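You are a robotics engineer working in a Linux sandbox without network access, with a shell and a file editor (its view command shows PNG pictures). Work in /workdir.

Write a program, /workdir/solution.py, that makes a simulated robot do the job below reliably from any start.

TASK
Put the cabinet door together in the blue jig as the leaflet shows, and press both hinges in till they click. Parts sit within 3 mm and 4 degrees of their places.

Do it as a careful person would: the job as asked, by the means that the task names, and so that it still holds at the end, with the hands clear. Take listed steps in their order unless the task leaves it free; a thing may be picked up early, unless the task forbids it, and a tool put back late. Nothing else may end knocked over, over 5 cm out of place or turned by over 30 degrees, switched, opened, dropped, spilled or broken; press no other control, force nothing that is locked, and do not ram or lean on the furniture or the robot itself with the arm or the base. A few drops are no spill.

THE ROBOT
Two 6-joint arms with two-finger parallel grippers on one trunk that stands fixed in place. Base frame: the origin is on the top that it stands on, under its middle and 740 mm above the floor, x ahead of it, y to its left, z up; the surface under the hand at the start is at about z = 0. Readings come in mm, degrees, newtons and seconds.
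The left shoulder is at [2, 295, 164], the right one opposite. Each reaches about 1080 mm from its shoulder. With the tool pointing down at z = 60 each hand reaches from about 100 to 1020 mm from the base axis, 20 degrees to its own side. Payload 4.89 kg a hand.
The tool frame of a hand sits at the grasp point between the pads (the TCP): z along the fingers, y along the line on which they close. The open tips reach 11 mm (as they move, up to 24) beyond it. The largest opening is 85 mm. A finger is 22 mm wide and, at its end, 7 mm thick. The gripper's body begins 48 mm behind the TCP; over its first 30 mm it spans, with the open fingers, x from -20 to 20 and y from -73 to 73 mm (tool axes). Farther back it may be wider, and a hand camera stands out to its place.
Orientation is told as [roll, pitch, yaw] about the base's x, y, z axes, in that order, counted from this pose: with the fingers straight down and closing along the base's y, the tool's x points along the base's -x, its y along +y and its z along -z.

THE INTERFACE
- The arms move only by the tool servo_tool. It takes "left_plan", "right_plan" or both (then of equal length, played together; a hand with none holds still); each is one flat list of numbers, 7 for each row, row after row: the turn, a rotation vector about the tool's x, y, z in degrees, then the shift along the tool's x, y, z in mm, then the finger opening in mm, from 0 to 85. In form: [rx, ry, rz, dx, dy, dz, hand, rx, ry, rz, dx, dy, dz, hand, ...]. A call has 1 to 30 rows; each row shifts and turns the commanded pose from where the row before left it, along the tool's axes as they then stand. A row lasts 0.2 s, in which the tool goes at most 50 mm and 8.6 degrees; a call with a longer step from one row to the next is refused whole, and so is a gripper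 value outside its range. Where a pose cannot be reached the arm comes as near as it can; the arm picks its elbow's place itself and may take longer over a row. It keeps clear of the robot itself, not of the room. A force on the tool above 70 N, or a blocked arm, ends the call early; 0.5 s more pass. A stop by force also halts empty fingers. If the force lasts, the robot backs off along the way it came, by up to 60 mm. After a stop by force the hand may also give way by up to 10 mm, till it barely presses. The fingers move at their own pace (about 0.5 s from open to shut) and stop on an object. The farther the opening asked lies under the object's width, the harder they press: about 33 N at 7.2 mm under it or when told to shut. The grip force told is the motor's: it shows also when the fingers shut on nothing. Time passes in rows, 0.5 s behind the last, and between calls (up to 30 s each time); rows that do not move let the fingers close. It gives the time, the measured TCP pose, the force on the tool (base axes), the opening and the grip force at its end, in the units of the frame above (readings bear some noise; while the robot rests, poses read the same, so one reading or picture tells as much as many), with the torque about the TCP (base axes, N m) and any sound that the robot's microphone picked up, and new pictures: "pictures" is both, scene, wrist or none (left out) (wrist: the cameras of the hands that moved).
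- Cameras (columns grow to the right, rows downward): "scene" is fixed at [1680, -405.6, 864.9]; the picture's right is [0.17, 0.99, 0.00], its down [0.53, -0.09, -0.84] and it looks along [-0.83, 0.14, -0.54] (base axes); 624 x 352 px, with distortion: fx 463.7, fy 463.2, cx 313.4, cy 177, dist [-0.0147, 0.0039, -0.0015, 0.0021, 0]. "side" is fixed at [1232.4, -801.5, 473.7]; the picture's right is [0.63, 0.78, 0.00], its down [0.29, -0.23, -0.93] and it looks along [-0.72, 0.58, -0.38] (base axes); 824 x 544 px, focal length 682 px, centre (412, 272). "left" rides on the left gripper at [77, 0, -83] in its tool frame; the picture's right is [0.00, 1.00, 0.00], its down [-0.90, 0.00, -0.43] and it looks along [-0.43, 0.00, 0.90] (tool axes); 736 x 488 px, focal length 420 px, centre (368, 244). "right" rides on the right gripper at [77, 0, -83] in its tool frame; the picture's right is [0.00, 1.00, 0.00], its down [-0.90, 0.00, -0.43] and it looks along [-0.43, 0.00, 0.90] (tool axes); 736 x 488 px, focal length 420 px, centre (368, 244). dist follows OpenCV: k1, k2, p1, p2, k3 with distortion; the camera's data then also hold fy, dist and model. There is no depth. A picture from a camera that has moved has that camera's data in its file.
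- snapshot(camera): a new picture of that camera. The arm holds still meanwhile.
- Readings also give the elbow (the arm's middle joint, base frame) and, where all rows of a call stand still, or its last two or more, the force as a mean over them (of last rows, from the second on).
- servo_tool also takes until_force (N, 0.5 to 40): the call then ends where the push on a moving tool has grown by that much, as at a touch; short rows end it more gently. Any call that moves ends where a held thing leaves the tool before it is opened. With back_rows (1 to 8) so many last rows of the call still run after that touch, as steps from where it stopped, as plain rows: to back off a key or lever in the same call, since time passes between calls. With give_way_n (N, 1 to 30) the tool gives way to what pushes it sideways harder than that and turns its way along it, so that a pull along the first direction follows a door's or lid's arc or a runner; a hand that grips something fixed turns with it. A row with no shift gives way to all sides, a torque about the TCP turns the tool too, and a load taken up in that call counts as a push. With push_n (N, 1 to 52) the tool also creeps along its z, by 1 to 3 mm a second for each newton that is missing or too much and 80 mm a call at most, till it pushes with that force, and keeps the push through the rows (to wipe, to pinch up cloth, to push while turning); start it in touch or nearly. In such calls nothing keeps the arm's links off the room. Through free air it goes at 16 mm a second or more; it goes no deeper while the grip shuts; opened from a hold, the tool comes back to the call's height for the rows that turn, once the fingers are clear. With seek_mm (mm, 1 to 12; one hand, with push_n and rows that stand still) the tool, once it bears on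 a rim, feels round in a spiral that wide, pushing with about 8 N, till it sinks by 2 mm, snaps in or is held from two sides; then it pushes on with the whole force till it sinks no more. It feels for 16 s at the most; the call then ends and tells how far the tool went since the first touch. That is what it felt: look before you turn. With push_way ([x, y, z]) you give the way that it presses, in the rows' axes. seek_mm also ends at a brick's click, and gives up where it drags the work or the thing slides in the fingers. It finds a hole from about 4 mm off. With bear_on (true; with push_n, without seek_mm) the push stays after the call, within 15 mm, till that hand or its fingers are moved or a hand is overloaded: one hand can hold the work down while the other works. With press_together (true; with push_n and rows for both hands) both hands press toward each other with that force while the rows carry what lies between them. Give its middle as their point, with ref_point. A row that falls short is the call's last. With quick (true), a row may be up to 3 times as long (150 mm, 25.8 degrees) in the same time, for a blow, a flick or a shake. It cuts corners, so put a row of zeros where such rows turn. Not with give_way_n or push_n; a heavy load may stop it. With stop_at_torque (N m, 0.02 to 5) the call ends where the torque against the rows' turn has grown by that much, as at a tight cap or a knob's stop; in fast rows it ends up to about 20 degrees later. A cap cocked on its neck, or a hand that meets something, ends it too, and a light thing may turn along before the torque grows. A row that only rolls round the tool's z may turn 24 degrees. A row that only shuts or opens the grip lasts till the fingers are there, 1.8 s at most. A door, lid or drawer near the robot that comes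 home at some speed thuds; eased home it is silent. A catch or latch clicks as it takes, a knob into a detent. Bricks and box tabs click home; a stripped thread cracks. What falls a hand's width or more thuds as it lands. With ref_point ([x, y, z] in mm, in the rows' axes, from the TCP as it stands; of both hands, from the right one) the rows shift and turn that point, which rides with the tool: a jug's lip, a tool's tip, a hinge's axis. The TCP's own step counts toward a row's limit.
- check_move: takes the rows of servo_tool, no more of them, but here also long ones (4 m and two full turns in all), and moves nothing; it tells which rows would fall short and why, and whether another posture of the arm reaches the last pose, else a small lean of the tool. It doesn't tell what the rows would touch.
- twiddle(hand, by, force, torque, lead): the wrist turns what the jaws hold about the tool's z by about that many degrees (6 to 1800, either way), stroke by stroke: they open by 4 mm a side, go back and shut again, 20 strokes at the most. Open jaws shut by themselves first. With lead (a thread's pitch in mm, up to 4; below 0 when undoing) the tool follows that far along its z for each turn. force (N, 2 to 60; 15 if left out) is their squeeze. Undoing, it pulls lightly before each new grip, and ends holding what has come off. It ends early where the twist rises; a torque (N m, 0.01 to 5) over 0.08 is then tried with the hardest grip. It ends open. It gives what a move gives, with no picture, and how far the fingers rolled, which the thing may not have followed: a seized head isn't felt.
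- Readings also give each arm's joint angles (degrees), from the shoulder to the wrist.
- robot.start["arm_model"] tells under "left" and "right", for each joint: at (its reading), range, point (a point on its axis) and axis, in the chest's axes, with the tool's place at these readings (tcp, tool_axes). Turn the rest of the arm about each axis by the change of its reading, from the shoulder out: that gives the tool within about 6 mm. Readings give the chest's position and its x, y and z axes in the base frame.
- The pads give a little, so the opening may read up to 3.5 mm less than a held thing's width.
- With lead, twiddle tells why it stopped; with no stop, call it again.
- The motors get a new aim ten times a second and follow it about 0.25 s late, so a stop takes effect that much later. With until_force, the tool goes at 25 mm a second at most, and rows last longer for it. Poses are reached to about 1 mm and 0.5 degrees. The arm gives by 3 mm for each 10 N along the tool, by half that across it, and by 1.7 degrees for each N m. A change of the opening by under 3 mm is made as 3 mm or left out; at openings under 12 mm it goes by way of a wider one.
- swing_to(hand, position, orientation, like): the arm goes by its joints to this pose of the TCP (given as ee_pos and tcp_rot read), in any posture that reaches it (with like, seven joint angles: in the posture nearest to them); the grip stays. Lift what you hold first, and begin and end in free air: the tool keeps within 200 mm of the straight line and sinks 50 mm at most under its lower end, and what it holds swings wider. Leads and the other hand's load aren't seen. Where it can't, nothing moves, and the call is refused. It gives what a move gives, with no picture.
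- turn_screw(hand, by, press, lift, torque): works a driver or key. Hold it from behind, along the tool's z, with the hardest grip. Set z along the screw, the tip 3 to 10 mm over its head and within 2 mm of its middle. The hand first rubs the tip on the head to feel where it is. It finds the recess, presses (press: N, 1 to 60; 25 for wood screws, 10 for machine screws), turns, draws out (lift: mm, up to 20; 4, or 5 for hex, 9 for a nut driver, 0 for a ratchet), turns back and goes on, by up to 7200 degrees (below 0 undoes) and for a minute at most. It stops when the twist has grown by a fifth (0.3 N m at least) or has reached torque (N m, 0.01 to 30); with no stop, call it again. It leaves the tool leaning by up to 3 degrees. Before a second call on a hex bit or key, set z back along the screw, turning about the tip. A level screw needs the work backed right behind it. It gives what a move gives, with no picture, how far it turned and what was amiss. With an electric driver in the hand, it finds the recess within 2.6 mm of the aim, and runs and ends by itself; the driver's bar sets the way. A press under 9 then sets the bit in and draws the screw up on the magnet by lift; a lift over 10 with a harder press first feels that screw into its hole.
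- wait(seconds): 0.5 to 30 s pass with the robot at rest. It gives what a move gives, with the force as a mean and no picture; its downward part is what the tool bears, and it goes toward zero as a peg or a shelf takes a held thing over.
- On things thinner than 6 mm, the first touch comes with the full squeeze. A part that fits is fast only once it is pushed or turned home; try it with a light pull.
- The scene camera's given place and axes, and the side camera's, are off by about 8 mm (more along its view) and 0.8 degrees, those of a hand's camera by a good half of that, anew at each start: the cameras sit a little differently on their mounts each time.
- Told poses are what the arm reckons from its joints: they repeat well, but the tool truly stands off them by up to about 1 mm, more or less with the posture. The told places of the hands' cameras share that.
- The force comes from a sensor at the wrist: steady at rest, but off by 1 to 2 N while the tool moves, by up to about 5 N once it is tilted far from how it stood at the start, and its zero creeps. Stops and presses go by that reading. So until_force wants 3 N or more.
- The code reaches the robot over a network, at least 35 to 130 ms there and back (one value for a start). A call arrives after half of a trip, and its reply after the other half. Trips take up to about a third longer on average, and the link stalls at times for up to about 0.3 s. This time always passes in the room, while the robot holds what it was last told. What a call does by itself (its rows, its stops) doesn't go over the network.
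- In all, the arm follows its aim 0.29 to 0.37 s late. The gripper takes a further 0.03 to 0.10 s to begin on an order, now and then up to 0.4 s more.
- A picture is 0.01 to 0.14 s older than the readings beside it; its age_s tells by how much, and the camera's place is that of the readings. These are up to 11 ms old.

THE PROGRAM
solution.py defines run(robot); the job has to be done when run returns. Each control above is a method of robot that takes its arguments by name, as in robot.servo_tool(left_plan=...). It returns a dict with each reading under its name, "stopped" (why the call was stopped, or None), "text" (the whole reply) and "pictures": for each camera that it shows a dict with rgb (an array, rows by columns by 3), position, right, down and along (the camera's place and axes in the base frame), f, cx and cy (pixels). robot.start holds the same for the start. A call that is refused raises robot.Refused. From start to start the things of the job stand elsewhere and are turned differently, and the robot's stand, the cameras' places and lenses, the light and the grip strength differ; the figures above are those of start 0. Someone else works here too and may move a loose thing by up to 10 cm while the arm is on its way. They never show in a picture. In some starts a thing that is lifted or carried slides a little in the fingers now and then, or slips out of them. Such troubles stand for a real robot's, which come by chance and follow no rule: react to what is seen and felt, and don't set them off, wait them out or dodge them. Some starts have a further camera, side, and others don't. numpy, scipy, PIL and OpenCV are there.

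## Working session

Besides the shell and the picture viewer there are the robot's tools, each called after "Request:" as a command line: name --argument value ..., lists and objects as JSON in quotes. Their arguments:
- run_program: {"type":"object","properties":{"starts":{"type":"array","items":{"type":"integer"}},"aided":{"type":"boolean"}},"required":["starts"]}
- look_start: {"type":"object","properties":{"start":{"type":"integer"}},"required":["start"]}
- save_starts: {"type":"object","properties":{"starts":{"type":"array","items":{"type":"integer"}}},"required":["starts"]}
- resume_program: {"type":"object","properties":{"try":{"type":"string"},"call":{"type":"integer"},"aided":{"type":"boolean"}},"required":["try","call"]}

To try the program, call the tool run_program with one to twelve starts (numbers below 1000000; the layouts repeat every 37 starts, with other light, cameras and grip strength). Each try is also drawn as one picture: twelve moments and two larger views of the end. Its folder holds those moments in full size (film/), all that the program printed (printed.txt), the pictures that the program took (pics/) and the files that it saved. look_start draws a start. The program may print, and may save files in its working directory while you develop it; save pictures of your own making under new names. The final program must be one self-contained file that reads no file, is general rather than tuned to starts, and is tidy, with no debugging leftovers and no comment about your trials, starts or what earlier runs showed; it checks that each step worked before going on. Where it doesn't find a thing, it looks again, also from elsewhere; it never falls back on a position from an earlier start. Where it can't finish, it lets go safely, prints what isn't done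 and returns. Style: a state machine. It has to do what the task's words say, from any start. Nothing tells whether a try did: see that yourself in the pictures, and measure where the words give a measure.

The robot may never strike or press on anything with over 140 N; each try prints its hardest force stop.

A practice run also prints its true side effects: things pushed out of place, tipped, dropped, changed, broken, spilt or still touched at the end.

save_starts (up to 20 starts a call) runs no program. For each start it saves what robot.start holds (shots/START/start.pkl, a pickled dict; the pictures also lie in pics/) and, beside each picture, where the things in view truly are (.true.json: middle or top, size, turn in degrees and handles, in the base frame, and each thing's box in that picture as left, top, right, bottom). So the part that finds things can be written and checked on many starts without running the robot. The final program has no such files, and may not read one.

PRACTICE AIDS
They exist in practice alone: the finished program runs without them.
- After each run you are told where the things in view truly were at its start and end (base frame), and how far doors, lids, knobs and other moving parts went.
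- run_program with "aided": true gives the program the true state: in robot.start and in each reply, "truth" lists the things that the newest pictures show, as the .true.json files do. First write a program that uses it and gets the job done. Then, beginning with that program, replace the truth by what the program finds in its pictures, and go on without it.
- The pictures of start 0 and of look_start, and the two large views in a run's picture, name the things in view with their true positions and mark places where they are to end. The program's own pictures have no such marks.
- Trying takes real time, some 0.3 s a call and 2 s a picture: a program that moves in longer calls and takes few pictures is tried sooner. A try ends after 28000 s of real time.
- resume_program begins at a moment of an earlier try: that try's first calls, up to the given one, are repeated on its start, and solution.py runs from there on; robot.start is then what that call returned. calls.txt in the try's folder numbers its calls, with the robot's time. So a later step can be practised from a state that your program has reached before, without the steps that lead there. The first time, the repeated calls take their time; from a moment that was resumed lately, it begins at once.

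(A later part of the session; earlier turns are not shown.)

Request:
run_program --starts '[0,1,3,6,8,13,23,26]'

```text
start 0: the program ran to its end; ended at 1007 s after 495 calls; force stops 0; side effects: none; picture: runs/022_start0/film.png
truly, at the start (base frame, mm): plain stile middle [540.0, -182.0, 41.0], turned 135.0 degrees; tenoned rail middle [618.0, -426.0, 28.0], turned 172.0 degrees; tenoned rail middle [741.0, -455.0, 22.0], turned 85.0 degrees; door panel middle [262.0, -42.0, 74.0], turned 135.0 degrees; bored stile middle [587.0, -134.0, 41.0], turned -45.0 degrees; press-in hinge middle [394.0, 5.0, 29.0], turned -45.0 degrees; press-in hinge middle [342.0, 140.0, 22.0], turned 100.0 degrees; door leaflet middle [472.0, -601.0, 133.0], turned 131.0 degrees; door jig middle [449.0, -272.0, 119.0], turned 135.0 degrees; door kit board middle [499.0, -223.0, 17.0], turned 135.0 degrees
truly, at the end (base frame, mm): plain stile middle [470.0, -251.0, 53.0], turned 135.0 degrees; tenoned rail middle [385.0, -165.0, 134.0], turned -45.0 degrees; tenoned rail middle [556.0, -337.0, 134.0], turned 135.0 degrees; door panel middle [471.0, -251.0, 132.0], turned -45.0 degrees; bored stile middle [471.0, -251.0, 215.0], turned -45.0 degrees; press-in hinge middle [540.0, -302.0, 244.0], turned -45.0 degrees; press-in hinge middle [420.0, -181.0, 244.0], turned -45.0 degrees; door leaflet middle [472.0, -601.0, 133.0], turned 131.0 degrees; door jig middle [449.0, -272.0, 119.0], turned 135.0 degrees
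  0.17   0.09   0.22]
weak 0.61
measured [-0.24 -0.08  0.29 -0.35  0.39  0.11] sup 0.61 471 kit 0.85 [0.77 0.7  0.78 0.   0.91 0.78]
weak 0.61
measured [-0.68  0.11  0.18 -0.62  0.32 -0.1 ] sup 0.61 658 kit 0.81 [0.76 0.71 0.78 0.   0.91 0.74]
weak 0.65
measured [-0.52  0.15  0.22 -0.6   0.27 -0.08] sup 0.65 1051 kit 0.80 [0.74 0.69 0.78 0.   0.9  0.83]
gate [ -1.63 -16.67  -0.03  -0.06   0.23   0.12]
STATE insert 927.80 457
steered [  0.07 -15.68  -0.33  -0.06   0.23   0.12]
lead [  0.28 -14.06  -0.13  -0.06   0.23   0.12] [-0.5  -0.35 -0.2 ] [ 0.07 -0.04 -0.06] -0.01
lead [  0.71 -12.5   -0.03  -0.06   0.23   0.12] [-0.71 -0.71 -0.3 ] [ 0.09 -0.05 -0.06] 0.00
lead [  0.05 -10.24  -0.52  -0.06   0.28   0.2 ] [-0.21  0.07 -0.1 ] [ 0.02 -0.02 -0.01] -0.01
lead [ 0.12 -9.39 -0.69 -0.16  0.28  0.2 ] [-0.   -0.57 -0.3 ] [0.07 0.04 0.04] 0.04
lead [ 0.47 -8.12 -0.42 -0.06  0.28  0.2 ] [-1.56 -0.85  0.9 ] [ 0.06 -0.05 -0.08] 0.07
lead [ 0.54 -6.92 -0.42 -0.06  0.28  0.2 ] [-1.91 -0.92  0.5 ] [ 0.08 -0.04 -0.1 ] 0.10
lead [ 0.53 -4.72 -0.62 -0.06  0.17  0.04] [-0.42 -0.42  1.2 ] [-0.01 -0.07 -0.09] -0.04
lead [-0.2  -3.66  0.08 -0.06  0.23  0.12] [-0.92  0.21 -0.2 ] [-0.05 -0.09 -0.12] -0.02
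lead [ 0.15 -2.18  0.08 -0.06  0.23  0.12] [-0.78 -0.21  0.1 ] [ 0.02 -0.05 -0.08] 0.01
lead [ 0.12 -1.83 -0.06 -0.26  0.28  0.2 ] [-0.29 -2.69 -0.2 ] [-0.01  0.02  0.01] 0.04
STATE release 938.20 468
released [ 0.16 -3.03 -0.    0.26  0.34  0.22] 0.74
STATE choose 950.10 473
STATE press 950.10 473
squeeze 24.00 0.1 [ 0.3 -0.2 -0.1] 1
squeeze 22.40 6.3 [ 0.5 -0.6  0.2] 1
   # 482 ['heard: snap'] {'heard': 'snap'}
squeeze 21.20 32.3 [-0.1 -0.4  1.1] 2
squeeze 21.20 32.4 [ 0.  -0.4  0.9] 2
STATE choose 983.00 487
STATE check 983.00 487
there hinge 0.79 391.47 1.00 [ 0.14 -0.03  0.12 -0.06 -0.22  0.15]
there hinge 0.76 511.20 0.94 [-0.36  0.06 -0.18  0.46 -0.58  0.16]
   panel [ -1.1  40.1 133.2] x [ 1.   -0.    0.01] up [0.01 0.   1.  ] sup 0.00 0 cover 0
   plain stile [-0.1 39.7 52.3] x [ 1. -0.  0.] up [0. 0. 1.] sup 0.84 243 cover 0
   bored stile [ -0.3  39.3 215.8] x [ 1. -0.  0.] up [0. 0. 1.] sup 0.89 453 cover 0
   rail [-121.9   40.   134.2] x [-1.   -0.01 -0.  ] up [-0. -0.  1.] sup 0.64 216 cover 0
   rail [121.3  39.3 133.5] x [ 1. -0. -0.] up [-0. -0.  1.] sup 0.71 313 cover 0
   hinge [-86.   29.1 221.6] x [-0.   -0.01  1.  ] up [ 1.   -0.   -0.01] sup 0.79 393 cover 0
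   hinge [ 84.2  28.4 222.1] x [ 0.   -0.01  1.  ] up [ 1.    0.   -0.01] sup 0.76 515 cover 0

start 1: the program ran to its end; ended at 976 s after 499 calls; force stops 0; side effects: none; picture: runs/022_start1/film.png
truly, at the start (base frame, mm): plain stile middle [575.0, -146.0, 41.0], turned 135.0 degrees; tenoned rail middle [781.0, -418.0, 22.0], turned 23.0 degrees; tenoned rail middle [670.0, -366.0, 22.0], turned 139.0 degrees; door panel middle [297.0, -7.0, 74.0], turned 135.0 degrees; bored stile middle [622.0, -99.0, 41.0], turned -45.0 degrees; press-in hinge middle [404.0, 7.0, 29.0], turned 120.0 degrees; press-in hinge middle [421.0, 148.0, 22.0], turned -53.0 degrees; door leaflet middle [514.0, -565.0, 133.0], turned 129.0 degrees; door jig middle [484.0, -237.0, 119.0], turned 135.0 degrees; door kit board middle [534.0, -187.0, 17.0], turned 135.0 degrees
truly, at the end (base frame, mm): plain stile middle [506.0, -216.0, 53.0], turned 135.0 degrees; tenoned rail middle [420.0, -129.0, 134.0], turned -45.0 degrees; tenoned rail middle [592.0, -302.0, 134.0], turned 135.0 degrees; door panel middle [506.0, -216.0, 132.0], turned -45.0 degrees; bored stile middle [505.0, -215.0, 215.0], turned -45.0 degrees; press-in hinge middle [575.0, -266.0, 244.0], turned -45.0 degrees; press-in hinge middle [455.0, -145.0, 244.0], turned -45.0 degrees; door leaflet middle [514.0, -565.0, 133.0], turned 129.0 degrees; door jig middle [484.0, -237.0, 119.0], turned 135.0 degrees; carton leaflet middle [296.0, -687.0, 133.0], turned -45.0 degrees
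 850.20 438
weak 0.80
measured [ 0.33 -0.1   0.19 -0.33  0.97  0.35] sup 0.80 231 kit 0.88 [0.82 0.72 0.   0.   0.95 0.97]
gate [ -0.36 -15.14  -0.94  -0.14  -0.07   0.06]
weak 0.77
measured [ 0.15 -0.21  0.5  -0.34  0.04  0.31] sup 0.77 407 kit 0.94 [0.78 0.75 0.   0.   0.9  0.73]
gate [  0.54 -14.51   0.1   -0.1   -0.32  -0.18]
STATE insert 877.60 451
steered [  0.04 -16.14   0.3   -0.1   -0.32  -0.18]
lead [  0.19 -14.63   0.27   0.    -0.32  -0.18] [-0.92  0.07 -0.1 ] [ 0.02 -0.06 -0.12] -0.00
lead [  0.33 -12.22   0.17   0.    -0.32  -0.18] [-0.42 -0.14  0.  ] [ 0.04 -0.01 -0.05] 0.01
lead [ -0.38 -11.38  -0.13   0.    -0.32  -0.18] [-0.92 -0.07 -0.2 ] [ 0.04 -0.06 -0.12] -0.00
lead [ -0.45 -10.03  -0.33   0.    -0.32  -0.18] [-0.71  0.42 -0.1 ] [-0.01 -0.04 -0.1 ] 0.01
lead [ 0.05 -8.92 -0.49 -0.1  -0.32 -0.18] [-0.64  0.07  0.4 ] [-0.04 -0.04 -0.09] 0.01
lead [ 0.16 -7.49 -0.33  0.   -0.27 -0.09] [-0.42  0.14  1.2 ] [-0.06  0.   -0.04] 0.03
lead [-0.09 -5.29 -0.33  0.   -0.32 -0.18] [-0.14 -0.14  0.4 ] [ 0.07 -0.01 -0.03] -0.00
lead [ 0.12 -3.81 -0.32  0.   -0.32 -0.18] [-0.64  0.07  0.3 ] [ 0.01 -0.03 -0.07] 0.01
lead [ 0.26 -2.63 -0.29 -0.1  -0.32 -0.18] [-1.27 -0.57  0.5 ] [-0.02 -0.05 -0.09] 0.03
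lead [-0.05 -2.28 -0.19 -0.1  -0.37 -0.16] [-0.21 -1.49  1.2 ] [-0.08 -0.11 -0.14] -0.09
lead [-0.12 -2.25 -0.03 -0.3  -0.27 -0.09] [-0.99 -3.54  1.5 ] [-0.19 -0.06 -0.11] 0.00
STATE release 890.60 465
released [ 0.15 -3.12  0.01  0.22  0.05 -0.22] 0.83
STATE choose 904.10 472
STATE press 904.10 472
squeeze 24.20 0.1 [ 0.1  0.1 -0.4] 1
squeeze 22.20 4.7 [0.2 0.2 0. ] 1
   # 482 ['heard: snap'] {'heard': 'snap'}
squeeze 21.10 25.8 [ 0.1 -0.3  0.6] 2
squeeze 21.10 25.6 [-0.1 -0.2  0.5] 2
STATE choose 943.60 487
STATE check 943.60 487
there hinge 0.77 444.06 1.00 [ 0.01 -0.11  0.09 -0.1  -0.35 -0.31]
there hinge 0.73 505.93 1.00 [ 0.08 -0.11  0.05  0.38  0.01  0.49]
   panel [ -0.7  40.4 132.7] x [ 1. -0.  0.] up [0. 0. 1.] sup 0.00 0 cover 0
   plain stile [-0.5 40.1 52.1] x [ 1. -0.  0.] up [0. 0. 1.] sup 0.82 218 cover 0
   bored stile [  0.8  39.3 216.1] x [ 1. -0.  0.] up [0. 0. 1.] sup 0.89 514 cover 0
   rail [-121.5   39.9  133.9] x [-1.  0. -0.] up [-0.  0.  1.] sup 0.72 264 cover 0
   rail [121.6  39.2 134.9] x [ 1. -0.  0.] up [0. 0. 1.] sup 0.71 215 cover 0
   hinge [-84.2  29.1 222. ] x [-0.   -0.01  1.  ] up [ 1.   -0.   -0.01] sup 0.77 446 cover 0
   hinge [ 85.6  28.6 222. ] x [-0.01 -0.01  1.  ] up [ 1.   -0.01 -0.01] sup 0.73 506 cover 0

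start 3: the program ran to its end; ended at 1033 s after 491 calls; force stops 0; side effects: none; picture: runs/022_start3/film.png
truly, at the start (base frame, mm): plain stile middle [505.0, -145.0, 41.0], turned 136.0 degrees; tenoned rail middle [716.0, -427.0, 22.0], turned 80.0 degrees; tenoned rail middle [626.0, -311.0, 24.0], turned 53.0 degrees; door panel middle [226.0, -7.0, 74.0], turned 135.0 degrees; bored stile middle [551.0, -99.0, 41.0], turned -45.0 degrees; press-in hinge middle [358.0, 40.0, 29.0], turned -45.0 degrees; press-in hinge middle [220.0, 122.0, 24.0], turned 157.0 degrees; door jig middle [414.0, -237.0, 119.0], turned 135.0 degrees; door leaflet middle [473.0, -614.0, 133.0], turned 133.0 degrees; door kit board middle [463.0, -187.0, 17.0], turned 135.0 degrees
truly, at the end (base frame, mm): plain stile middle [436.0, -216.0, 53.0], turned 135.0 degrees; tenoned rail middle [521.0, -302.0, 134.0], turned 135.0 degrees; tenoned rail middle [350.0, -130.0, 134.0], turned -45.0 degrees; door panel middle [436.0, -217.0, 132.0], turned -45.0 degrees; bored stile middle [438.0, -218.0, 215.0], turned -45.0 degrees; press-in hinge middle [387.0, -148.0, 244.0], turned -45.0 degrees; press-in hinge middle [507.0, -269.0, 244.0], turned -45.0 degrees; door leaflet middle [473.0, -614.0, 133.0], turned 133.0 degrees; door jig middle [414.0, -237.0, 119.0], turned 135.0 degrees; carton leaflet middle [226.0, -687.0, 133.0], turned -45.0 degrees
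 N'}
   # 476 ['hardest press of base, trunk or arm so far: 41 N'] {'hardest press of base, trunk or arm so far': '41 N'}
squeeze 21.30 32.6 [-0.1 -0.3  1.1] 2
   # 477 ['hardest press of base, trunk or arm so far: 41 N'] {'hardest press of base, trunk or arm so far': '41 N'}
   # 478 ['hardest press of base, trunk or arm so far: 41 N'] {'hardest press of base, trunk or arm so far': '41 N'}
squeeze 21.30 32.8 [ 0.  -0.5  1.1] 2
   # 479 ['hardest press of base, trunk or arm so far: 41 N'] {'hardest press of base, trunk or arm so far': '41 N'}
   # 480 ['hardest press of base, trunk or arm so far: 41 N'] {'hardest press of base, trunk or arm so far': '41 N'}
STATE choose 1000.20 480
STATE check 1000.20 480
   # 481 ['hardest press of base, trunk or arm so far: 41 N'] {'hardest press of base, trunk or arm so far': '41 N'}
   # 482 ['hardest press of base, trunk or arm so far: 41 N'] {'hardest press of base, trunk or arm so far': '41 N'}
   # 483 ['hardest press of base, trunk or arm so far: 41 N'] {'hardest press of base, trunk or arm so far': '41 N'}
   # 485 ['hardest press of base, trunk or arm so far: 41 N'] {'hardest press of base, trunk or arm so far': '41 N'}
   # 486 ['hardest press of base, trunk or arm so far: 41 N'] {'hardest press of base, trunk or arm so far': '41 N'}
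   # 487 ['hardest press of base, trunk or arm so far: 41 N'] {'hardest press of base, trunk or arm so far': '41 N'}
   # 488 ['hardest press of base, trunk or arm so far: 41 N'] {'hardest press of base, trunk or arm so far': '41 N'}
   # 489 ['hardest press of base, trunk or arm so far: 41 N'] {'hardest press of base, trunk or arm so far': '41 N'}
there hinge 0.82 515.78 1.00 [-0.02  0.14 -0.03 -0.02 -0.3  -0.19]
there hinge 0.64 527.25 1.00 [ 0.27  1.52  0.45  1.26  0.34 -1.38]
   panel [ -1.5  40.1 132.9] x [ 1. -0. -0.] up [-0. -0.  1.] sup 0.00 0 cover 0
   plain stile [ 0.1 39.4 52.3] x [ 1. -0.  0.] up [ 0. -0.  1.] sup 0.85 238 cover 0
   bored stile [ -3.4  39.3 215.8] x [ 1. -0.  0.] up [0. 0. 1.] sup 0.90 483 cover 0
   rail [120.7  39.2 134.7] x [ 1. -0. -0.] up [-0. -0.  1.] sup 0.80 260 cover 0
   rail [-122.1   40.1  133.6] x [-1.   -0.   -0.01] up [-0.01  0.01  1.  ] sup 0.78 179 cover 0
   hinge [ 83.5  29.8 220.8] x [ 0. -0.  1.] up [ 1.  0. -0.] sup 0.64 528 cover 0
   hinge [-88.4  29.4 221.5] x [-0. -0.  1.] up [ 1. -0. -0.] sup 0.82 515 cover 0
   # 491 ['hardest press of base, trunk or arm so far: 41 N'] {'hardest press of base, trunk or arm so far': '41 N'}

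start 6: the program ran to its end; ended at 904 s after 415 calls; force stops 0; side effects: none; picture: runs/022_start6/film.png
truly, at the start (base frame, mm): plain stile middle [575.0, -217.0, 41.0], turned 135.0 degrees; tenoned rail middle [870.0, -497.0, 22.0], turned 104.0 degrees; tenoned rail middle [701.0, -429.0, 22.0], turned -121.0 degrees; door panel middle [297.0, -78.0, 74.0], turned 135.0 degrees; bored stile middle [622.0, -170.0, 41.0], turned -45.0 degrees; press-in hinge middle [429.0, -30.0, 29.0], turned -45.0 degrees; press-in hinge middle [411.0, 87.0, 22.0], turned -44.0 degrees; door leaflet middle [500.0, -611.0, 133.0], turned 133.0 degrees; door jig middle [484.0, -307.0, 119.0], turned 135.0 degrees; door kit board middle [534.0, -258.0, 17.0], turned 135.0 degrees
truly, at the end (base frame, mm): plain stile middle [506.0, -286.0, 53.0], turned -45.0 degrees; tenoned rail middle [421.0, -200.0, 134.0], turned -45.0 degrees; tenoned rail middle [592.0, -372.0, 134.0], turned 135.0 degrees; door panel middle [507.0, -287.0, 132.0], turned -45.0 degrees; bored stile middle [507.0, -287.0, 215.0], turned -45.0 degrees; press-in hinge middle [576.0, -338.0, 244.0], turned -45.0 degrees; press-in hinge middle [456.0, -217.0, 244.0], turned -45.0 degrees; door leaflet middle [500.0, -611.0, 133.0], turned 133.0 degrees; door jig middle [485.0, -307.0, 119.0], turned 135.0 degrees
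ed [ 1.01 -0.28  0.27  0.1  -0.69  0.34] sup 0.80 227 kit 0.95 [0.93 0.83 0.   0.   0.93 0.94]
gate [ -0.71 -15.51  -0.12   0.25  -0.05   0.43]
weak 0.72
measured [-0.17  1.07 -0.12  0.16  0.38 -0.51] sup 0.72 373 kit 0.91 [0.88 0.87 0.   0.   0.93 0.95]
gate [ -0.16 -15.97   0.47   0.14   0.04   0.1 ]
STATE insert 806.20 371
steered [ -0.16 -15.97   0.47   0.14   0.04   0.1 ]
lead [ -0.16 -14.7    0.17   0.14   0.04   0.1 ] [-0.35 -0.07  0.2 ] [-0.02 -0.06 -0.08] -0.04
lead [  0.12 -13.14  -0.23   0.14   0.04   0.1 ] [-0.49 -0.21  0.4 ] [-0.03 -0.07 -0.07] -0.04
lead [ -0.16 -11.02  -0.13   0.14   0.04   0.1 ] [-0.21 -0.49  0.3 ] [-0.01 -0.03 -0.02] -0.01
lead [ -0.49 -10.32  -0.23   0.14  -0.01   0.01] [ 0.71 -0.71 -0.2 ] [ 0.06 -0.04  0.01] -0.08
lead [-0.14 -8.83 -0.33  0.14 -0.01  0.01] [-0.21 -0.49  0.4 ] [-0.04 -0.05 -0.04] -0.04
lead [-0.23 -7.13  0.37  0.14  0.04  0.1 ] [ 0.14 -0.57 -0.1 ] [ 0.05 -0.04  0.01] -0.04
lead [ 0.26 -5.79  0.07  0.14  0.04  0.1 ] [-0.21 -0.07 -0.4 ] [ 0.06 -0.05 -0.04] -0.04
lead [-0.02 -3.81  0.27  0.14  0.04  0.1 ] [-0.07 -0.49 -0.1 ] [ 0.03 -0.06 -0.03] -0.05
lead [ 0.05 -2.61 -0.23  0.14  0.04  0.1 ] [-0.07 -0.35  0.1 ] [-0.01 -0.04  0.  ] -0.04
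lead [-0.18 -2.4  -0.23  0.14 -0.06  0.03] [ 1.13 -1.7   0.4 ] [-0.03 -0.1  -0.03] -0.18
lead [-0.37 -2.12 -0.26 -0.06  0.05  0.2 ] [ 0.35 -3.46  0.8 ] [-0.07 -0.07  0.03] -0.09
STATE release 817.60 382
released [ 0.32 -2.51 -0.38  0.31 -0.1  -0.  ] 0.75
STATE choose 830.40 388
STATE press 830.40 388
squeeze 24.20 0.0 [0.  0.1 0.3] 1
squeeze 21.80 8.8 [ 0.5 -0.8  0.3] 1
   # 398 ['heard: snap'] {'heard': 'snap'}
squeeze 21.10 43.2 [ 0.1 -0.4  1.4] 2
squeeze 21.10 42.4 [ 0.  -0.7  0.8] 2
STATE choose 870.40 403
STATE check 870.40 403
there hinge 0.86 457.33 1.00 [-0.69  0.84 -0.49 -0.15 -0.05  0.76]
there hinge 0.75 521.51 1.00 [ 0.21  0.7   0.29 -0.59 -0.51  0.84]
   panel [ -1.7  39.7 133.8] x [ 1. -0. -0.] up [-0.  0.  1.] sup 0.00 0 cover 0
   plain stile [-0.2 39.9 52.2] x [1. 0. 0.] up [ 0. -0.  1.] sup 0.86 216 cover 0
   bored stile [ -1.1  39.3 215.9] x [ 1. -0. -0.] up [-0.  0.  1.] sup 0.90 517 cover 0
   rail [-122.    39.8  133.8] x [-1.   -0.   -0.01] up [-0.01  0.01  1.  ] sup 0.78 242 cover 0
   rail [120.8  39.2 134.7] x [ 1. -0. -0.] up [-0. -0.  1.] sup 0.81 225 cover 0
   hinge [-85.5  29.  221.9] x [ 0.   -0.01  1.  ] up [ 1.    0.   -0.01] sup 0.86 461 cover 0
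   hinge [ 84.7  28.9 221.4] x [ 0.01 -0.    1.  ] up [ 1.    0.01 -0.  ] sup 0.75 524 cover 0

start 8: the program ran to its end; ended at 1978 s after 987 calls; force stops 0; side effects: none; picture: runs/022_start8/film.png
truly, at the start (base frame, mm): plain stile middle [427.0, 199.0, 10.0], turned 136.0 degrees; tenoned rail middle [776.0, -205.0, 22.0], turned 36.0 degrees; tenoned rail middle [864.0, -405.0, 18.0], turned 49.0 degrees; door panel middle [262.0, 28.0, 74.0], turned 135.0 degrees; bored stile middle [587.0, -64.0, 41.0], turned -45.0 degrees; press-in hinge middle [394.0, 76.0, 29.0], turned -45.0 degrees; press-in hinge middle [229.0, 193.0, 17.0], turned -106.0 degrees; door leaflet middle [548.0, -569.0, 133.0], turned 135.0 degrees; door jig middle [449.0, -201.0, 119.0], turned 135.0 degrees; door kit board middle [499.0, -152.0, 17.0], turned 135.0 degrees
truly, at the end (base frame, mm): plain stile middle [471.0, -180.0, 53.0], turned -45.0 degrees; tenoned rail middle [557.0, -266.0, 134.0], turned 135.0 degrees; tenoned rail middle [385.0, -94.0, 134.0], turned -45.0 degrees; door panel middle [470.0, -179.0, 132.0], turned 135.0 degrees; bored stile middle [471.0, -180.0, 215.0], turned -45.0 degrees; press-in hinge middle [420.0, -110.0, 244.0], turned -45.0 degrees; press-in hinge middle [540.0, -231.0, 244.0], turned -45.0 degrees; door leaflet middle [548.0, -569.0, 133.0], turned 135.0 degrees; carton leaflet middle [261.0, -651.0, 133.0], turned -45.0 degrees; door jig middle [450.0, -201.0, 119.0], turned 135.0 degrees
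m so far': '49 N'}
squeeze 24.00 0.1 [0.4 0.6 0.3] 1
   # 973 ['hardest press of base, trunk or arm so far: 49 N'] {'hardest press of base, trunk or arm so far': '49 N'}
   # 974 ['hardest press of base, trunk or arm so far: 49 N'] {'hardest press of base, trunk or arm so far': '49 N'}
squeeze 22.10 6.4 [ 2.   2.1 -0.4] 1
   # 975 ['heard: snap', 'hardest press of base, trunk or arm so far: 49 N'] {'heard': 'snap', 'hardest press of base, trunk or arm so far': '49 N'}
   # 976 ['hardest press of base, trunk or arm so far: 49 N'] {'hardest press of base, trunk or arm so far': '49 N'}
squeeze 21.10 35.9 [1.  0.1 0.7] 2
   # 977 ['hardest press of base, trunk or arm so far: 49 N'] {'hardest press of base, trunk or arm so far': '49 N'}
   # 978 ['hardest press of base, trunk or arm so far: 49 N'] {'hardest press of base, trunk or arm so far': '49 N'}
squeeze 21.10 36.3 [0.8 0.5 0.7] 2
   # 979 ['hardest press of base, trunk or arm so far: 49 N'] {'hardest press of base, trunk or arm so far': '49 N'}
   # 980 ['hardest press of base, trunk or arm so far: 49 N'] {'hardest press of base, trunk or arm so far': '49 N'}
STATE choose 1954.50 980
STATE check 1954.50 980
   # 981 ['hardest press of base, trunk or arm so far: 49 N'] {'hardest press of base, trunk or arm so far': '49 N'}
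   # 982 ['hardest press of base, trunk or arm so far: 49 N'] {'hardest press of base, trunk or arm so far': '49 N'}
   # 984 ['hardest press of base, trunk or arm so far: 49 N'] {'hardest press of base, trunk or arm so far': '49 N'}
   # 985 ['hardest press of base, trunk or arm so far: 49 N'] {'hardest press of base, trunk or arm so far': '49 N'}
there hinge 0.78 539.55 1.00 [ 0.19 -0.23  0.11 -0.17 -0.12  0.25]
there hinge 0.63 534.35 1.00 [ 0.11  0.83  0.02  1.   -0.01 -0.7 ]
   panel [  0.5  40.  134. ] x [ 1. -0. -0.] up [-0. -0.  1.] sup 0.00 0 cover 0
   plain stile [ 0.3 39.5 53.1] x [1. 0. 0.] up [0.   0.01 1.  ] sup 0.82 141 cover 0
   bored stile [ -0.   39.4 216.2] x [ 1. -0.  0.] up [0. 0. 1.] sup 0.88 525 cover 0
   rail [-121.3   39.5  134. ] x [-1. -0. -0.] up [-0.  0.  1.] sup 0.64 184 cover 0
   rail [121.8  39.2 135. ] x [1. 0. 0.] up [0. 0. 1.] sup 0.72 247 cover 0
   hinge [ 86.1  29.2 221.5] x [ 0.01 -0.    1.  ] up [ 1.    0.01 -0.  ] sup 0.63 536 cover 0
   hinge [-85.   29.4 221.7] x [-0.   -0.01  1.  ] up [ 1.   -0.   -0.01] sup 0.78 546 cover 0
   # 987 ['hardest press of base, trunk or arm so far: 49 N'] {'hardest press of base, trunk or arm so far': '49 N'}

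start 13: the program ran to its end; ended at 1013 s after 493 calls; force stops 0; side effects: none; picture: runs/022_start13/film.png
truly, at the start (base frame, mm): plain stile middle [498.0, -129.0, 41.0], turned -47.0 degrees; tenoned rail middle [540.0, -263.0, 50.0], turned -45.0 degrees; tenoned rail middle [794.0, -433.0, 25.0], turned 67.0 degrees; door panel middle [226.0, -7.0, 74.0], turned 135.0 degrees; bored stile middle [551.0, -99.0, 41.0], turned -45.0 degrees; press-in hinge middle [358.0, 40.0, 29.0], turned -45.0 degrees; press-in hinge middle [253.0, 115.0, 29.0], turned 14.0 degrees; door jig middle [414.0, -237.0, 119.0], turned 135.0 degrees; door leaflet middle [487.0, -609.0, 133.0], turned 136.0 degrees; door kit board middle [463.0, -187.0, 17.0], turned 135.0 degrees
truly, at the end (base frame, mm): plain stile middle [435.0, -216.0, 53.0], turned -45.0 degrees; tenoned rail middle [350.0, -130.0, 134.0], turned -45.0 degrees; tenoned rail middle [521.0, -302.0, 134.0], turned 135.0 degrees; door panel middle [436.0, -216.0, 132.0], turned -45.0 degrees; bored stile middle [436.0, -216.0, 215.0], turned -45.0 degrees; press-in hinge middle [505.0, -267.0, 244.0], turned -45.0 degrees; press-in hinge middle [385.0, -146.0, 244.0], turned -45.0 degrees; door leaflet middle [487.0, -609.0, 133.0], turned 136.0 degrees; door jig middle [414.0, -237.0, 119.0], turned 135.0 degrees; carton leaflet middle [226.0, -687.0, 133.0], turned -45.0 degrees
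0 440
weak 0.72
measured [ 0.46  0.71  0.47  0.46 -0.15 -0.15] sup 0.72 241 kit 0.95 [0.83 0.64 0.8  0.   0.93 0.76]
gate [  0.95 -15.13  -0.23  -0.04   0.1   -0.16]
weak 0.76
measured [ 0.26 -0.22 -0.04 -0.13 -0.31 -0.01] sup 0.76 452 kit 0.88 [0.85 0.76 0.91 0.   0.94 0.97]
gate [  0.6  -14.45   0.4    0.18   0.16  -0.28]
STATE insert 925.80 451
steered [ -0.11 -15.08   0.16   0.28   0.16  -0.28]
lead [ -0.39 -14.45  -0.4    0.18   0.16  -0.28] [-0.64 -0.07 -0.  ] [ 0.01 -0.06 -0.08] -0.01
lead [ -0.11 -12.89  -0.6    0.18   0.16  -0.28] [-0.35  0.07 -0.5 ] [ 0.06 -0.04 -0.05] -0.01
lead [  0.38 -11.47   0.36   0.28   0.16  -0.28] [-0.78 -0.78 -0.  ] [ 0.06 -0.07 -0.1 ] -0.02
lead [ 0.24 -9.49 -0.03  0.28  0.16 -0.28] [-0.5  -0.35 -0.2 ] [ 0.04 -0.06 -0.07] -0.02
lead [-0.32 -8.3  -0.1   0.18  0.16 -0.28] [-0.57 -0.28  0.3 ] [-0.01 -0.05 -0.07] -0.01
lead [-0.04 -7.02 -0.4   0.18  0.16 -0.28] [-0.99 -0.42  0.1 ] [ 0.02 -0.08 -0.1 ] -0.01
lead [ 0.03 -4.83 -0.1   0.18  0.16 -0.28] [-0.71 -0.42 -0.7 ] [ 0.1  -0.06 -0.07] -0.01
lead [ 0.53 -3.41 -0.23  0.28  0.16 -0.28] [-0.57 -0.28 -0.5 ] [ 0.04 -0.03 -0.04] 0.01
lead [-0.25 -2.63 -0.23  0.28  0.16 -0.28] [-0.57 -0.42  0.2 ] [ 0.02 -0.05 -0.08] -0.01
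lead [ 0.1  -1.79  0.01  0.18  0.16 -0.28] [-0.85 -0.85 -0.9 ] [ 0.04 -0.06 -0.08] -0.01
lead [-0.22 -1.65 -0.06  0.08  0.11 -0.27] [-0.   -2.55 -0.3 ] [-0.04 -0.1  -0.07] -0.10
STATE release 937.30 463
released [ 0.15 -2.2  -0.84  0.35  0.21 -0.32] 0.81
STATE choose 949.30 468
STATE press 949.30 468
squeeze 23.90 0.1 [0.1 0.2 0.1] 1
squeeze 22.50 5.9 [-0.1 -0.2  0.1] 1
   # 478 ['heard: snap'] {'heard': 'snap'}
squeeze 21.20 32.2 [-0.3  0.2  0.5] 2
squeeze 21.20 32.9 [-0.3 -0.6  1. ] 2
STATE choose 983.70 483
STATE check 983.70 483
there hinge 0.82 440.37 1.00 [-0.05  0.03  0.03 -0.1  -0.04 -0.  ]
there hinge 0.63 527.10 1.00 [-0.03  0.79 -0.03  1.05 -0.11 -0.71]
   panel [ -1.6  40.5 132.8] x [ 1. -0. -0.] up [-0.  0.  1.] sup 0.00 0 cover 0
   plain stile [-0.2 39.6 52.6] x [ 1. -0.  0.] up [0. 0. 1.] sup 0.89 221 cover 0
   bored stile [ -0.7  39.  216.1] x [ 1. -0.  0.] up [0. 0. 1.] sup 0.88 467 cover 0
   rail [121.   39.1 134.4] x [ 1.   -0.01  0.  ] up [ 0. -0.  1.] sup 0.80 235 cover 0
   rail [-121.6   39.7  134.4] x [-1.  0. -0.] up [-0.  0.  1.] sup 0.71 178 cover 0
   hinge [-85.6  29.1 221.9] x [-0.   -0.01  1.  ] up [ 1.   -0.   -0.01] sup 0.82 440 cover 0
   hinge [ 85.5  29.4 221. ] x [0.01 0.   1.  ] up [1.   0.01 0.  ] sup 0.63 526 cover 0

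start 23: the program ran to its end; ended at 1288 s after 563 calls; force stops 0; side effects: none; picture: runs/022_start23/film.png
truly, at the start (base frame, mm): plain stile middle [575.0, -146.0, 41.0], turned 135.0 degrees; tenoned rail middle [746.0, -278.0, 38.0], turned -34.0 degrees; tenoned rail middle [685.0, -351.0, 24.0], turned -69.0 degrees; door panel middle [297.0, -7.0, 74.0], turned 135.0 degrees; bored stile middle [622.0, -99.0, 41.0], turned -45.0 degrees; press-in hinge middle [429.0, 40.0, 29.0], turned -45.0 degrees; press-in hinge middle [331.0, 157.0, 27.0], turned 44.0 degrees; door leaflet middle [534.0, -572.0, 133.0], turned 133.0 degrees; door jig middle [484.0, -237.0, 119.0], turned 135.0 degrees
truly, at the end (base frame, mm): plain stile middle [506.0, -216.0, 53.0], turned -45.0 degrees; tenoned rail middle [420.0, -129.0, 134.0], turned -45.0 degrees; tenoned rail middle [592.0, -302.0, 134.0], turned 135.0 degrees; door panel middle [507.0, -216.0, 132.0], turned -45.0 degrees; bored stile middle [506.0, -215.0, 215.0], turned -45.0 degrees; press-in hinge middle [455.0, -146.0, 244.0], turned -45.0 degrees; press-in hinge middle [575.0, -266.0, 244.0], turned -45.0 degrees; door leaflet middle [534.0, -572.0, 133.0], turned 133.0 degrees; door jig middle [484.0, -237.0, 119.0], turned 135.0 degrees; carton leaflet middle [296.0, -687.0, 133.0], turned -45.0 degrees
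0. ] [-0.31 -0.1  -0.07  0.02  0.33 -0.03]
STATE carry 1147.60 504
STATE line_up 1158.30 506
weak 0.71
measured [ 0.69 -0.23  0.55  0.46 -0.97 -0.08] sup 0.71 208 kit 0.84 [0.79 0.75 0.66 0.   0.92 0.89]
gate [ -0.33 -15.53  -0.28   0.37  -0.21  -0.07]
weak 0.71
measured [-0.17  0.2  -0.38 -0.22 -0.8  -0.07] sup 0.71 368 kit 0.89 [0.76 0.77 0.   0.   0.89 0.77]
gate [ -0.16 -16.42   0.34   0.04  -0.13   0.18]
STATE insert 1189.50 519
steered [ -0.16 -16.42   0.34   0.04  -0.13   0.18]
lead [  0.33 -15.08   0.04   0.04  -0.13   0.18] [-0.07 -0.21  0.7 ] [-0.06 -0.02 -0.02] -0.02
lead [  0.11 -13.02  -0.66   0.04  -0.13   0.18] [-0.21 -0.64  0.2 ] [ 0.03 -0.04 -0.04] -0.03
lead [ -0.17 -12.03  -0.56   0.04  -0.13   0.18] [ 0.07 -0.64  0.2 ] [ 0.04 -0.02  0.01] -0.03
lead [-0.39 -9.84 -0.05  0.04 -0.13  0.18] [ 0.42 -0.28  0.2 ] [ 0.04 -0.03  0.01] -0.06
lead [ 0.18 -8.71  0.05  0.04 -0.13  0.18] [-0.63 -1.06  1.5 ] [ 0.   -0.07 -0.08] -0.03
lead [-0.31 -7.44  0.25  0.04 -0.13  0.28] [ 0.36 -1.06  1.2 ] [ 0.04 -0.09 -0.08] -0.12
lead [-0.13 -5.95  0.35  0.04 -0.07  0.26] [-0.21 -0.21  0.6 ] [-0.01 -0.   -0.01] 0.02
lead [-0.04 -3.55  0.15  0.04 -0.13  0.18] [ 0.85 -0.85  1.3 ] [-0.01  0.04  0.06] -0.02
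lead [-0.26 -3.2   0.25  0.04 -0.13  0.18] [ 1.14 -2.26  1.4 ] [-0.02 -0.01 -0.  ] -0.09
lead [-0.31 -2.56  0.65  0.04 -0.02  0.25] [-0.06 -3.47  1.7 ] [0.01 0.03 0.03] 0.03
STATE release 1198.60 529
released [ 0.03 -3.73  0.13  0.28  0.09  0.19] 0.78
STATE choose 1212.50 536
STATE press 1212.50 536
squeeze 24.00 0.0 [-0.   0.1  0.5] 1
squeeze 22.40 5.7 [-0.5  0.   0.2] 1
   # 546 ['heard: snap'] {'heard': 'snap'}
squeeze 21.20 28.8 [-0.4 -0.3  0.6] 2
squeeze 21.20 29.0 [-0.6 -0.2  0.9] 2
STATE choose 1251.50 551
STATE check 1251.50 551
there hinge 0.81 528.57 1.00 [-0.05 -0.02  0.03 -0.2  -0.44 -0.07]
there hinge 0.76 535.37 1.00 [-0.27 -0.19 -0.22 -0.44 -0.42  0.15]
   panel [ -1.1  40.2 132.8] x [ 1.  0. -0.] up [-0. -0.  1.] sup 0.00 0 cover 0
   plain stile [-0.5 39.4 52.8] x [ 1. -0.  0.] up [0. 0. 1.] sup 0.79 180 cover 0
   bored stile [  0.4  39.1 215.9] x [ 1. -0. -0.] up [-0.  0.  1.] sup 0.89 505 cover 0
   rail [121.9  39.1 135. ] x [ 1.   -0.01 -0.  ] up [-0. -0.  1.] sup 0.88 112 cover 0
   rail [-122.    39.9  134.3] x [-1. -0. -0.] up [-0.  0.  1.] sup 0.73 219 cover 0
   hinge [ 85.   28.3 221.9] x [ 0.   -0.01  1.  ] up [ 1.    0.   -0.01] sup 0.76 533 cover 0
   hinge [-84.4  29.1 221.8] x [ 0. -0.  1.] up [ 1.  0. -0.] sup 0.81 530 cover 0

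start 26: the program ran to its end; ended at 1634 s after 718 calls; force stops 0; side effects: none; picture: runs/022_start26/film.png
truly, at the start (base frame, mm): plain stile middle [610.0, -181.0, 41.0], turned 135.0 degrees; tenoned rail middle [792.0, -463.0, 22.0], turned -171.0 degrees; tenoned rail middle [698.0, -405.0, 28.0], turned -65.0 degrees; door panel middle [332.0, -42.0, 74.0], turned 135.0 degrees; bored stile middle [657.0, -134.0, 41.0], turned -45.0 degrees; press-in hinge middle [340.0, 162.0, 14.0], turned 156.0 degrees; press-in hinge middle [390.0, 19.0, 29.0], turned 174.0 degrees; door jig middle [520.0, -272.0, 119.0], turned 135.0 degrees; door kit board middle [569.0, -223.0, 17.0], turned 135.0 degrees; door leaflet middle [621.0, -685.0, 133.0], turned 129.0 degrees
truly, at the end (base frame, mm): plain stile middle [542.0, -251.0, 53.0], turned -45.0 degrees; tenoned rail middle [456.0, -165.0, 134.0], turned -45.0 degrees; tenoned rail middle [627.0, -337.0, 134.0], turned 135.0 degrees; door panel middle [542.0, -252.0, 132.0], turned -45.0 degrees; bored stile middle [542.0, -251.0, 215.0], turned -45.0 degrees; press-in hinge middle [612.0, -302.0, 244.0], turned -45.0 degrees; press-in hinge middle [492.0, -182.0, 244.0], turned -45.0 degrees; door jig middle [520.0, -272.0, 119.0], turned 135.0 degrees; carton leaflet middle [332.0, -722.0, 133.0], turned -45.0 degrees
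easured [ 0.44 -0.49 -0.94  0.14 -0.28 -0.  ] sup 0.63 243 kit 0.83 [0.82 0.7  0.7  0.   0.91 0.85]
gate [  0.53 -16.84  -0.37  -0.36  -0.08  -0.19]
weak 0.74
measured [ 0.86  0.39  0.53  0.14  1.01 -0.09] sup 0.74 535 kit 0.82 [0.85 0.69 0.76 0.   0.83 0.83]
gate [  0.58 -16.67   0.05  -0.22   0.12   0.09]
STATE insert 1536.60 675
steered [ -0.06 -15.61  -0.35  -0.22   0.12   0.09]
lead [ -0.55 -14.98  -0.05  -0.22   0.12   0.09] [-0.21 -0.07 -0.1 ] [-0.   -0.01 -0.01] 0.01
lead [  0.44 -12.71   0.25  -0.22   0.12   0.09] [-0.07 -0.21 -0.6 ] [ 0.03 -0.01 -0.  ] -0.00
lead [ -0.01 -11.72  -0.44  -0.22   0.02   0.09] [-0.07 -0.07 -0.9 ] [-0.   -0.01 -0.  ] -0.00
lead [ 0.13 -9.74  0.36 -0.22  0.02  0.09] [-0.71  0.14 -0.5 ] [-0.01 -0.1  -0.  ] -0.00
lead [ 0.58 -8.47 -0.04 -0.22  0.12  0.09] [-0.5   0.07 -0.1 ] [-0.   -0.06  0.01] 0.01
lead [ 0.02 -7.34 -0.54 -0.22  0.12  0.09] [-0.57 -0.85 -0.  ] [ 0.13 -0.08 -0.  ] -0.01
lead [ 0.2  -5.15  0.56 -0.22  0.02  0.09] [ 0.71 -0.42 -0.7 ] [0.06 0.08 0.  ] -0.01
lead [ 0.09 -3.73  0.26 -0.22  0.12  0.09] [ 0.49 -0.07 -0.8 ] [0.01 0.07 0.01] 0.00
lead [ 0.37 -2.18  0.06 -0.22  0.12  0.09] [ 0.49  0.07 -0.6 ] [-0.04  0.08  0.01] 0.01
lead [ 0.28 -1.8  -0.18 -0.32  0.02  0.09] [ 0.78 -1.2  -0.4 ] [-0.14  0.04  0.01] -0.06
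lead [ 0.47 -1.79  0.19 -0.62  0.12  0.19] [-0.21 -3.32 -0.2 ] [-0.32  0.09  0.04] 0.12
STATE release 1549.30 688
released [ 0.18 -2.53 -0.65 -0.54 -0.07 -0.07] 0.72
STATE choose 1562.40 694
STATE press 1562.40 694
squeeze 24.00 0.0 [-0.4 -0.7 -0.2] 1
squeeze 22.40 5.0 [-0.3 -1.  -0.2] 1
   # 704 ['heard: snap'] {'heard': 'snap'}
squeeze 21.10 26.6 [-0.4 -0.6  0.7] 2
squeeze 21.10 26.9 [-0.3 -0.6  0.7] 2
STATE choose 1601.80 709
STATE check 1601.80 709
there hinge 0.74 521.53 1.00 [-0.16  0.08 -0.02 -0.11 -0.36 -0.11]
there hinge 0.72 485.98 1.00 [-0.14 -0.05  0.    0.21 -0.1   0.28]
   panel [ -1.   40.7 132.6] x [ 1. -0.  0.] up [ 0. -0.  1.] sup 0.00 0 cover 0
   plain stile [-0.5 39.8 52.5] x [ 1. -0. -0.] up [-0.    0.01  1.  ] sup 0.81 242 cover 0
   bored stile [ -1.   39.4 215.9] x [ 1. -0. -0.] up [-0.  0.  1.] sup 0.89 502 cover 0
   rail [121.6  39.5 134.3] x [ 1. -0. -0.] up [-0. -0.  1.] sup 0.79 139 cover 0
   rail [-121.6   39.8  134. ] x [-1.   -0.01 -0.  ] up [-0.  0.  1.] sup 0.66 284 cover 0
   hinge [ 83.8  28.9 221.6] x [-0.   -0.01  1.  ] up [ 1.   -0.   -0.01] sup 0.72 486 cover 0
   hinge [-86.3  29.1 221.7] x [ 0.   -0.01  1.  ] up [ 1.    0.   -0.01] sup 0.74 521 cover 0
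```

```bash
cd /workdir; sed -n '1~15p;2~15p;3~15p' /tmp/mem.txt | tail -18; for s in 0 1 3 6 8 13 23 26; do echo "=== $s"; grep -v "^STATE\|^lead\|^there\|^measured\|^gate\|^weak\|^squeeze\|^steered\|^released\|^gripped\|^   [a-z]\|^kit\|^bores\|^choose\|^plan .* line_up\|hardest\|heard: snap" runs/022_start$s/printed.txt | cut -c1-200; grep -m1 -B6 hardest runs/022_start$s/printed.txt | cut -c1-250; done
```

```text
07:54:14
Mem:            3984         356        3510          13         341        3627
 07:54:14 up  4:23,  0 users,  load average: 1.16, 0.83, 0.40
08:04:15
Mem:            3984        1859        1903          13         448        2125
 08:04:15 up  4:33,  0 users,  load average: 2.77, 4.11, 2.73
08:14:15
Mem:            3984        1750        1983          13         481        2234
 08:14:15 up  4:43,  0 users,  load average: 1.28, 1.60, 1.98
08:24:15
Mem:            3984         636        3216          13         362        3348
 08:24:15 up  4:53,  0 users,  load average: 0.24, 0.63, 1.33
=== 0
hop [0. 1. 0.] [-0.73  0.82]
hop [0. 1. 0.] [1.21 1.84]
hop [0. 1. 0.] [ 1.21  1.84 -0.5 ]
=== 1
=== 3
   # 357 ['the right forearm leant on something, up to 19 N'] {'the right forearm leant on something, up to 19 N': ''}
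   # 359 ['the right forearm leant on something, up to 29 N'] {'the right forearm leant on something, up to 29 N': ''}
plan right lay_down 6.72 31.80 [31.69  0.   29.06] [ 0.26  0.   -0.97] [-0.97  0.   -0.26] [257.1  115.53  27.88   6.32  15.89 -43.09]
laid [-0.08  0.39 -0.9   0.07  0.06 -0.29] stopped in row 14 (right hand): the force on the tool changed by as much as was asked; the commanded pose now lies on the row's line, as far along as the too
plan right line_up 2.85 39.80 [27.    0.   37.39] [ 0.  0. -1.] [1. 0. 0.] [ 85.05  30.42 221.68  69.01 -69.05  69.34]
STATE take 700.20 353
there hinge 0.86 266.64 0.87 [ 0.11  0.03  1.   -0.13  0.11  0.03]
   # 357 ['the right forearm leant on something, up to 19 N'] {'the right forearm leant on something, up to 19 N': ''}
there hinge 0.77 232.49 0.93 [ 0.3  -0.36  1.53 -0.09 -0.46 -0.  ]
   # 359 ['the right forearm leant on something, up to 29 N'] {'the right forearm leant on something, up to 29 N': ''}
   # 360 ['the right forearm leant on something, up to 40 N', 'hardest press of base, trunk or arm so far: 40 N'] {'the right forearm leant on something, up to 40 N': '', 'hardest press of base, trunk or arm so far': '40 N'}
=== 6
=== 8
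plan right hand_over 5.27 73.00 [-25.    24.98   0.  ] [-0. -1.  0.] [ 1. -0.  0.] [216.57 -77.59 278.6   53.4  -11.59 -11.68]
   # 127 ["stopped in row 1 (right hand): the force on the tool changed by as much as was asked; the commanded pose now lies on the row's line, as far along as the tool got"] {}
again the rail meets something on its way
again the panel is not made out
hop [1. 0. 0.] [-1.   0.2]
hop [1. 0. 0.] [-1.    0.2  -1.99]
hop [1. 0. 0.] [-1.    0.2  -1.99 -3.05]
hop [1. 0. 0.] [-1.    0.2  -1.99 -3.05  1.12]
again the panel does not go home
release: the panel has not stayed in its place
again the panel has moved
   # 397 ['heard: thud'] {'heard': 'thud'}
   # 444 ["stopped in row 9 (right hand): the force on the tool changed by as much as was asked; the commanded pose now lies on the row's line, as far along as the tool got"] {}
   # 447 ["stopped in row 3 (right hand): the force on the tool changed by as much as was asked; the commanded pose now lies on the row's line, as far along as the tool got"] {}
   # 450 ["stopped in row 3 (right hand): the force on the tool changed by as much as was asked; the commanded pose now lies on the row's line, as far along as the tool got"] {}
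   # 453 ["stopped in row 3 (right hand): the force on the tool changed by as much as was asked; the commanded pose now lies on the row's line, as far along as the tool got"] {}
again the panel does not go home
hop [0. 1. 0.] [-1.54 -2.31]
hop [0. 1. 0.] [-1.54 -2.31 -0.33]
release: the panel has not stayed in its place
   # 634 ['the right forearm leant on something, up to 22 N'] {'the right forearm leant on something, up to 22 N': ''}
plan left lay_down 7.14 39.80 [16.88  0.   25.19] [ 0.87  0.   -0.5 ] [0.5  0.   0.87] [ 107.83  -96.84   27.88   20.99    6.76 -142.99]
laid [-0.15 -1.5  -1.1  -0.1   0.15 -0.1 ] stopped in row 15 (left hand): the force on the tool changed by as much as was asked; the commanded pose now lies on the row's line, as far along as the tool
STATE plan 1233.90 628
plan right line_up 3.58 81.00 [  0.    19.48 -10.  ] [ 0. -1.  0.] [ 0. -0. -1.] [121.5   40.08 134.   180.    -0.     0.  ]
STATE take 1233.90 628
there rail 0.85 274.77 1.00 [-0.55  1.69 -1.31 -0.42 -0.18 -0.41]
   # 634 ['the right forearm leant on something, up to 22 N'] {'the right forearm leant on something, up to 22 N': ''}
there rail 0.70 205.80 1.00 [-0.39  1.8  -1.43 -0.79 -0.16 -0.08]
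   # 636 ['the right forearm leant on something, up to 40 N', 'hardest press of base, trunk or arm so far: 40 N'] {'the right forearm leant on something, up to 40 N': '', 'hardest press of base, trunk or arm so far': '40 N'}
=== 13
plan right lay_down 9.95 81.00 [  0.   -13.98   0.  ] [0. 1. 0.] [0. 0. 1.] [-276.32   80.63   21.5   -89.75   -7.88    7.88]
   # 33 ['heard: thud', 'stopped in row 20 (right hand): the held thing left the tool; the commanded pose is now the measured one'] {'heard': 'thud'}
carry: the rail slipped in the right hand
   # 95 ["stopped in row 8 (right hand): the force on the tool changed by as much as was asked; the commanded pose now lies on the row's line, as far along as the tool got"] {}
   # 97 ["stopped in row 5 (right hand): the force on the tool changed by as much as was asked; the commanded pose now lies on the row's line, as far along as the tool got"] {}
   # 99 ["stopped in row 7 (right hand): the force on the tool changed by as much as was asked; the commanded pose now lies on the row's line, as far along as the tool got"] {}
   # 101 ["stopped in row 6 (right hand): the force on the tool changed by as much as was asked; the commanded pose now lies on the row's line, as far along as the tool got"] {}
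again the plain stile does not go home
=== 23
plan right hand_over 6.58 43.00 [ 50.     0.   -29.79] [0. 0. 1.] [1. 0. 0.] [189.53 -71.59 201.77 101.98 -25.55  -4.72]
again the plain stile has moved
hand_over: the plain stile is not made out in the hand
   # 60 ["stopped in row 15 (right hand): the force on the tool changed by as much as was asked; the commanded pose now lies on the row's line, as far along as the tool got"] {}
laid [ 0.24 -1.07  1.15  0.16  0.05  0.17] stopped in row 15 (right hand): the force on the tool changed by as much as was asked; the commanded pose now lies on the row's line, as far along as the too
plan right lay_down 7.52 39.80 [27.    0.   27.19] [ 0.  0. -1.] [-1.  0. -0.] [277.55 108.07  27.88  10.42  14.47 -71.01]
   # 440 ['stopped in row 20 (right hand): the held thing left the tool; the commanded pose is now the measured one'] {}
carry: the hinge slipped in the right hand
plan right lay_down 6.29 39.80 [20.69  0.   26.36] [ 0.26  0.   -0.97] [-0.97  0.   -0.26] [-257.31  108.19   27.88   20.78    6.98 -141.62]
   # 485 ["stopped in row 14 (right hand): the force on the tool changed by as much as was asked; the commanded pose now lies on the row's line, as far along as the tool got"] {}
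laid [ 0.28  0.09  0.67  0.15 -0.18  0.16] stopped in row 14 (right hand): the force on the tool changed by as much as was asked; the commanded pose now lies on the row's line, as far along as the too
=== 26
missing ['the bores']
missing ['the bores']
survey: not found: the bores
   # 126 ["stopped in row 5 (right hand): the force on the tool changed by as much as was asked; the commanded pose now lies on the row's line, as far along as the tool got"] {}
   # 128 ["stopped in row 6 (right hand): the force on the tool changed by as much as was asked; the commanded pose now lies on the row's line, as far along as the tool got"] {}
   # 130 ["stopped in row 9 (right hand): the force on the tool changed by as much as was asked; the commanded pose now lies on the row's line, as far along as the tool got"] {}
   # 132 ["stopped in row 10 (right hand): the force on the tool changed by as much as was asked; the commanded pose now lies on the row's line, as far along as the tool got"] {}
again the plain stile does not go home
   # 163 ["stopped in row 7 (right hand): the force on the tool changed by as much as was asked; the commanded pose now lies on the row's line, as far along as the tool got"] {}
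   # 165 ["stopped in row 6 (right hand): the force on the tool changed by as much as was asked; the commanded pose now lies on the row's line, as far along as the tool got"] {}
   # 167 ["stopped in row 8 (right hand): the force on the tool changed by as much as was asked; the commanded pose now lies on the row's line, as far along as the tool got"] {}
   # 170 ["stopped in row 3 (right hand): the force on the tool changed by as much as was asked; the commanded pose now lies on the row's line, as far along as the tool got"] {}
again the plain stile does not go home
line_up: the plain stile has slid too far in the fingers
   # 184 ["stopped in row 15 (right hand): the force on the tool changed by as much as was asked; the commanded pose now lies on the row's line, as far along as the tool got"] {}
laid [ 0.41 -0.45 -0.32 -0.28 -0.05 -0.06] stopped in row 15 (right hand): the force on the tool changed by as much as was asked; the commanded pose now lies on the row's line, as far along as the too
   # 243 ["stopped in row 7 (right hand): the force on the tool changed by as much as was asked; the commanded pose now lies on the row's line, as far along as the tool got"] {}
   # 245 ["stopped in row 5 (right hand): the force on the tool changed by as much as was asked; the commanded pose now lies on the row's line, as far along as the tool got"] {}
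   # 247 ["stopped in row 9 (right hand): the force on the tool changed by as much as was asked; the commanded pose now lies on the row's line, as far along as the tool got"] {}
   # 249 ["stopped in row 5 (right hand): the force on the tool changed by as much as was asked; the commanded pose now lies on the row's line, as far along as the tool got"] {}
again the plain stile does not go home
   # 366 ['stopped in row 5 (right hand): the held thing left the tool; the commanded pose is now the measured one'] {}
carry: the rail slipped in the right hand
plan left hand_over 4.28 31.80 [14.81  0.   23.92] [ 0.5   0.   -0.87] [0.87 0.   0.5 ] [ 192.77 -108.76  289.29   42.78   11.79   63.3 ]
```

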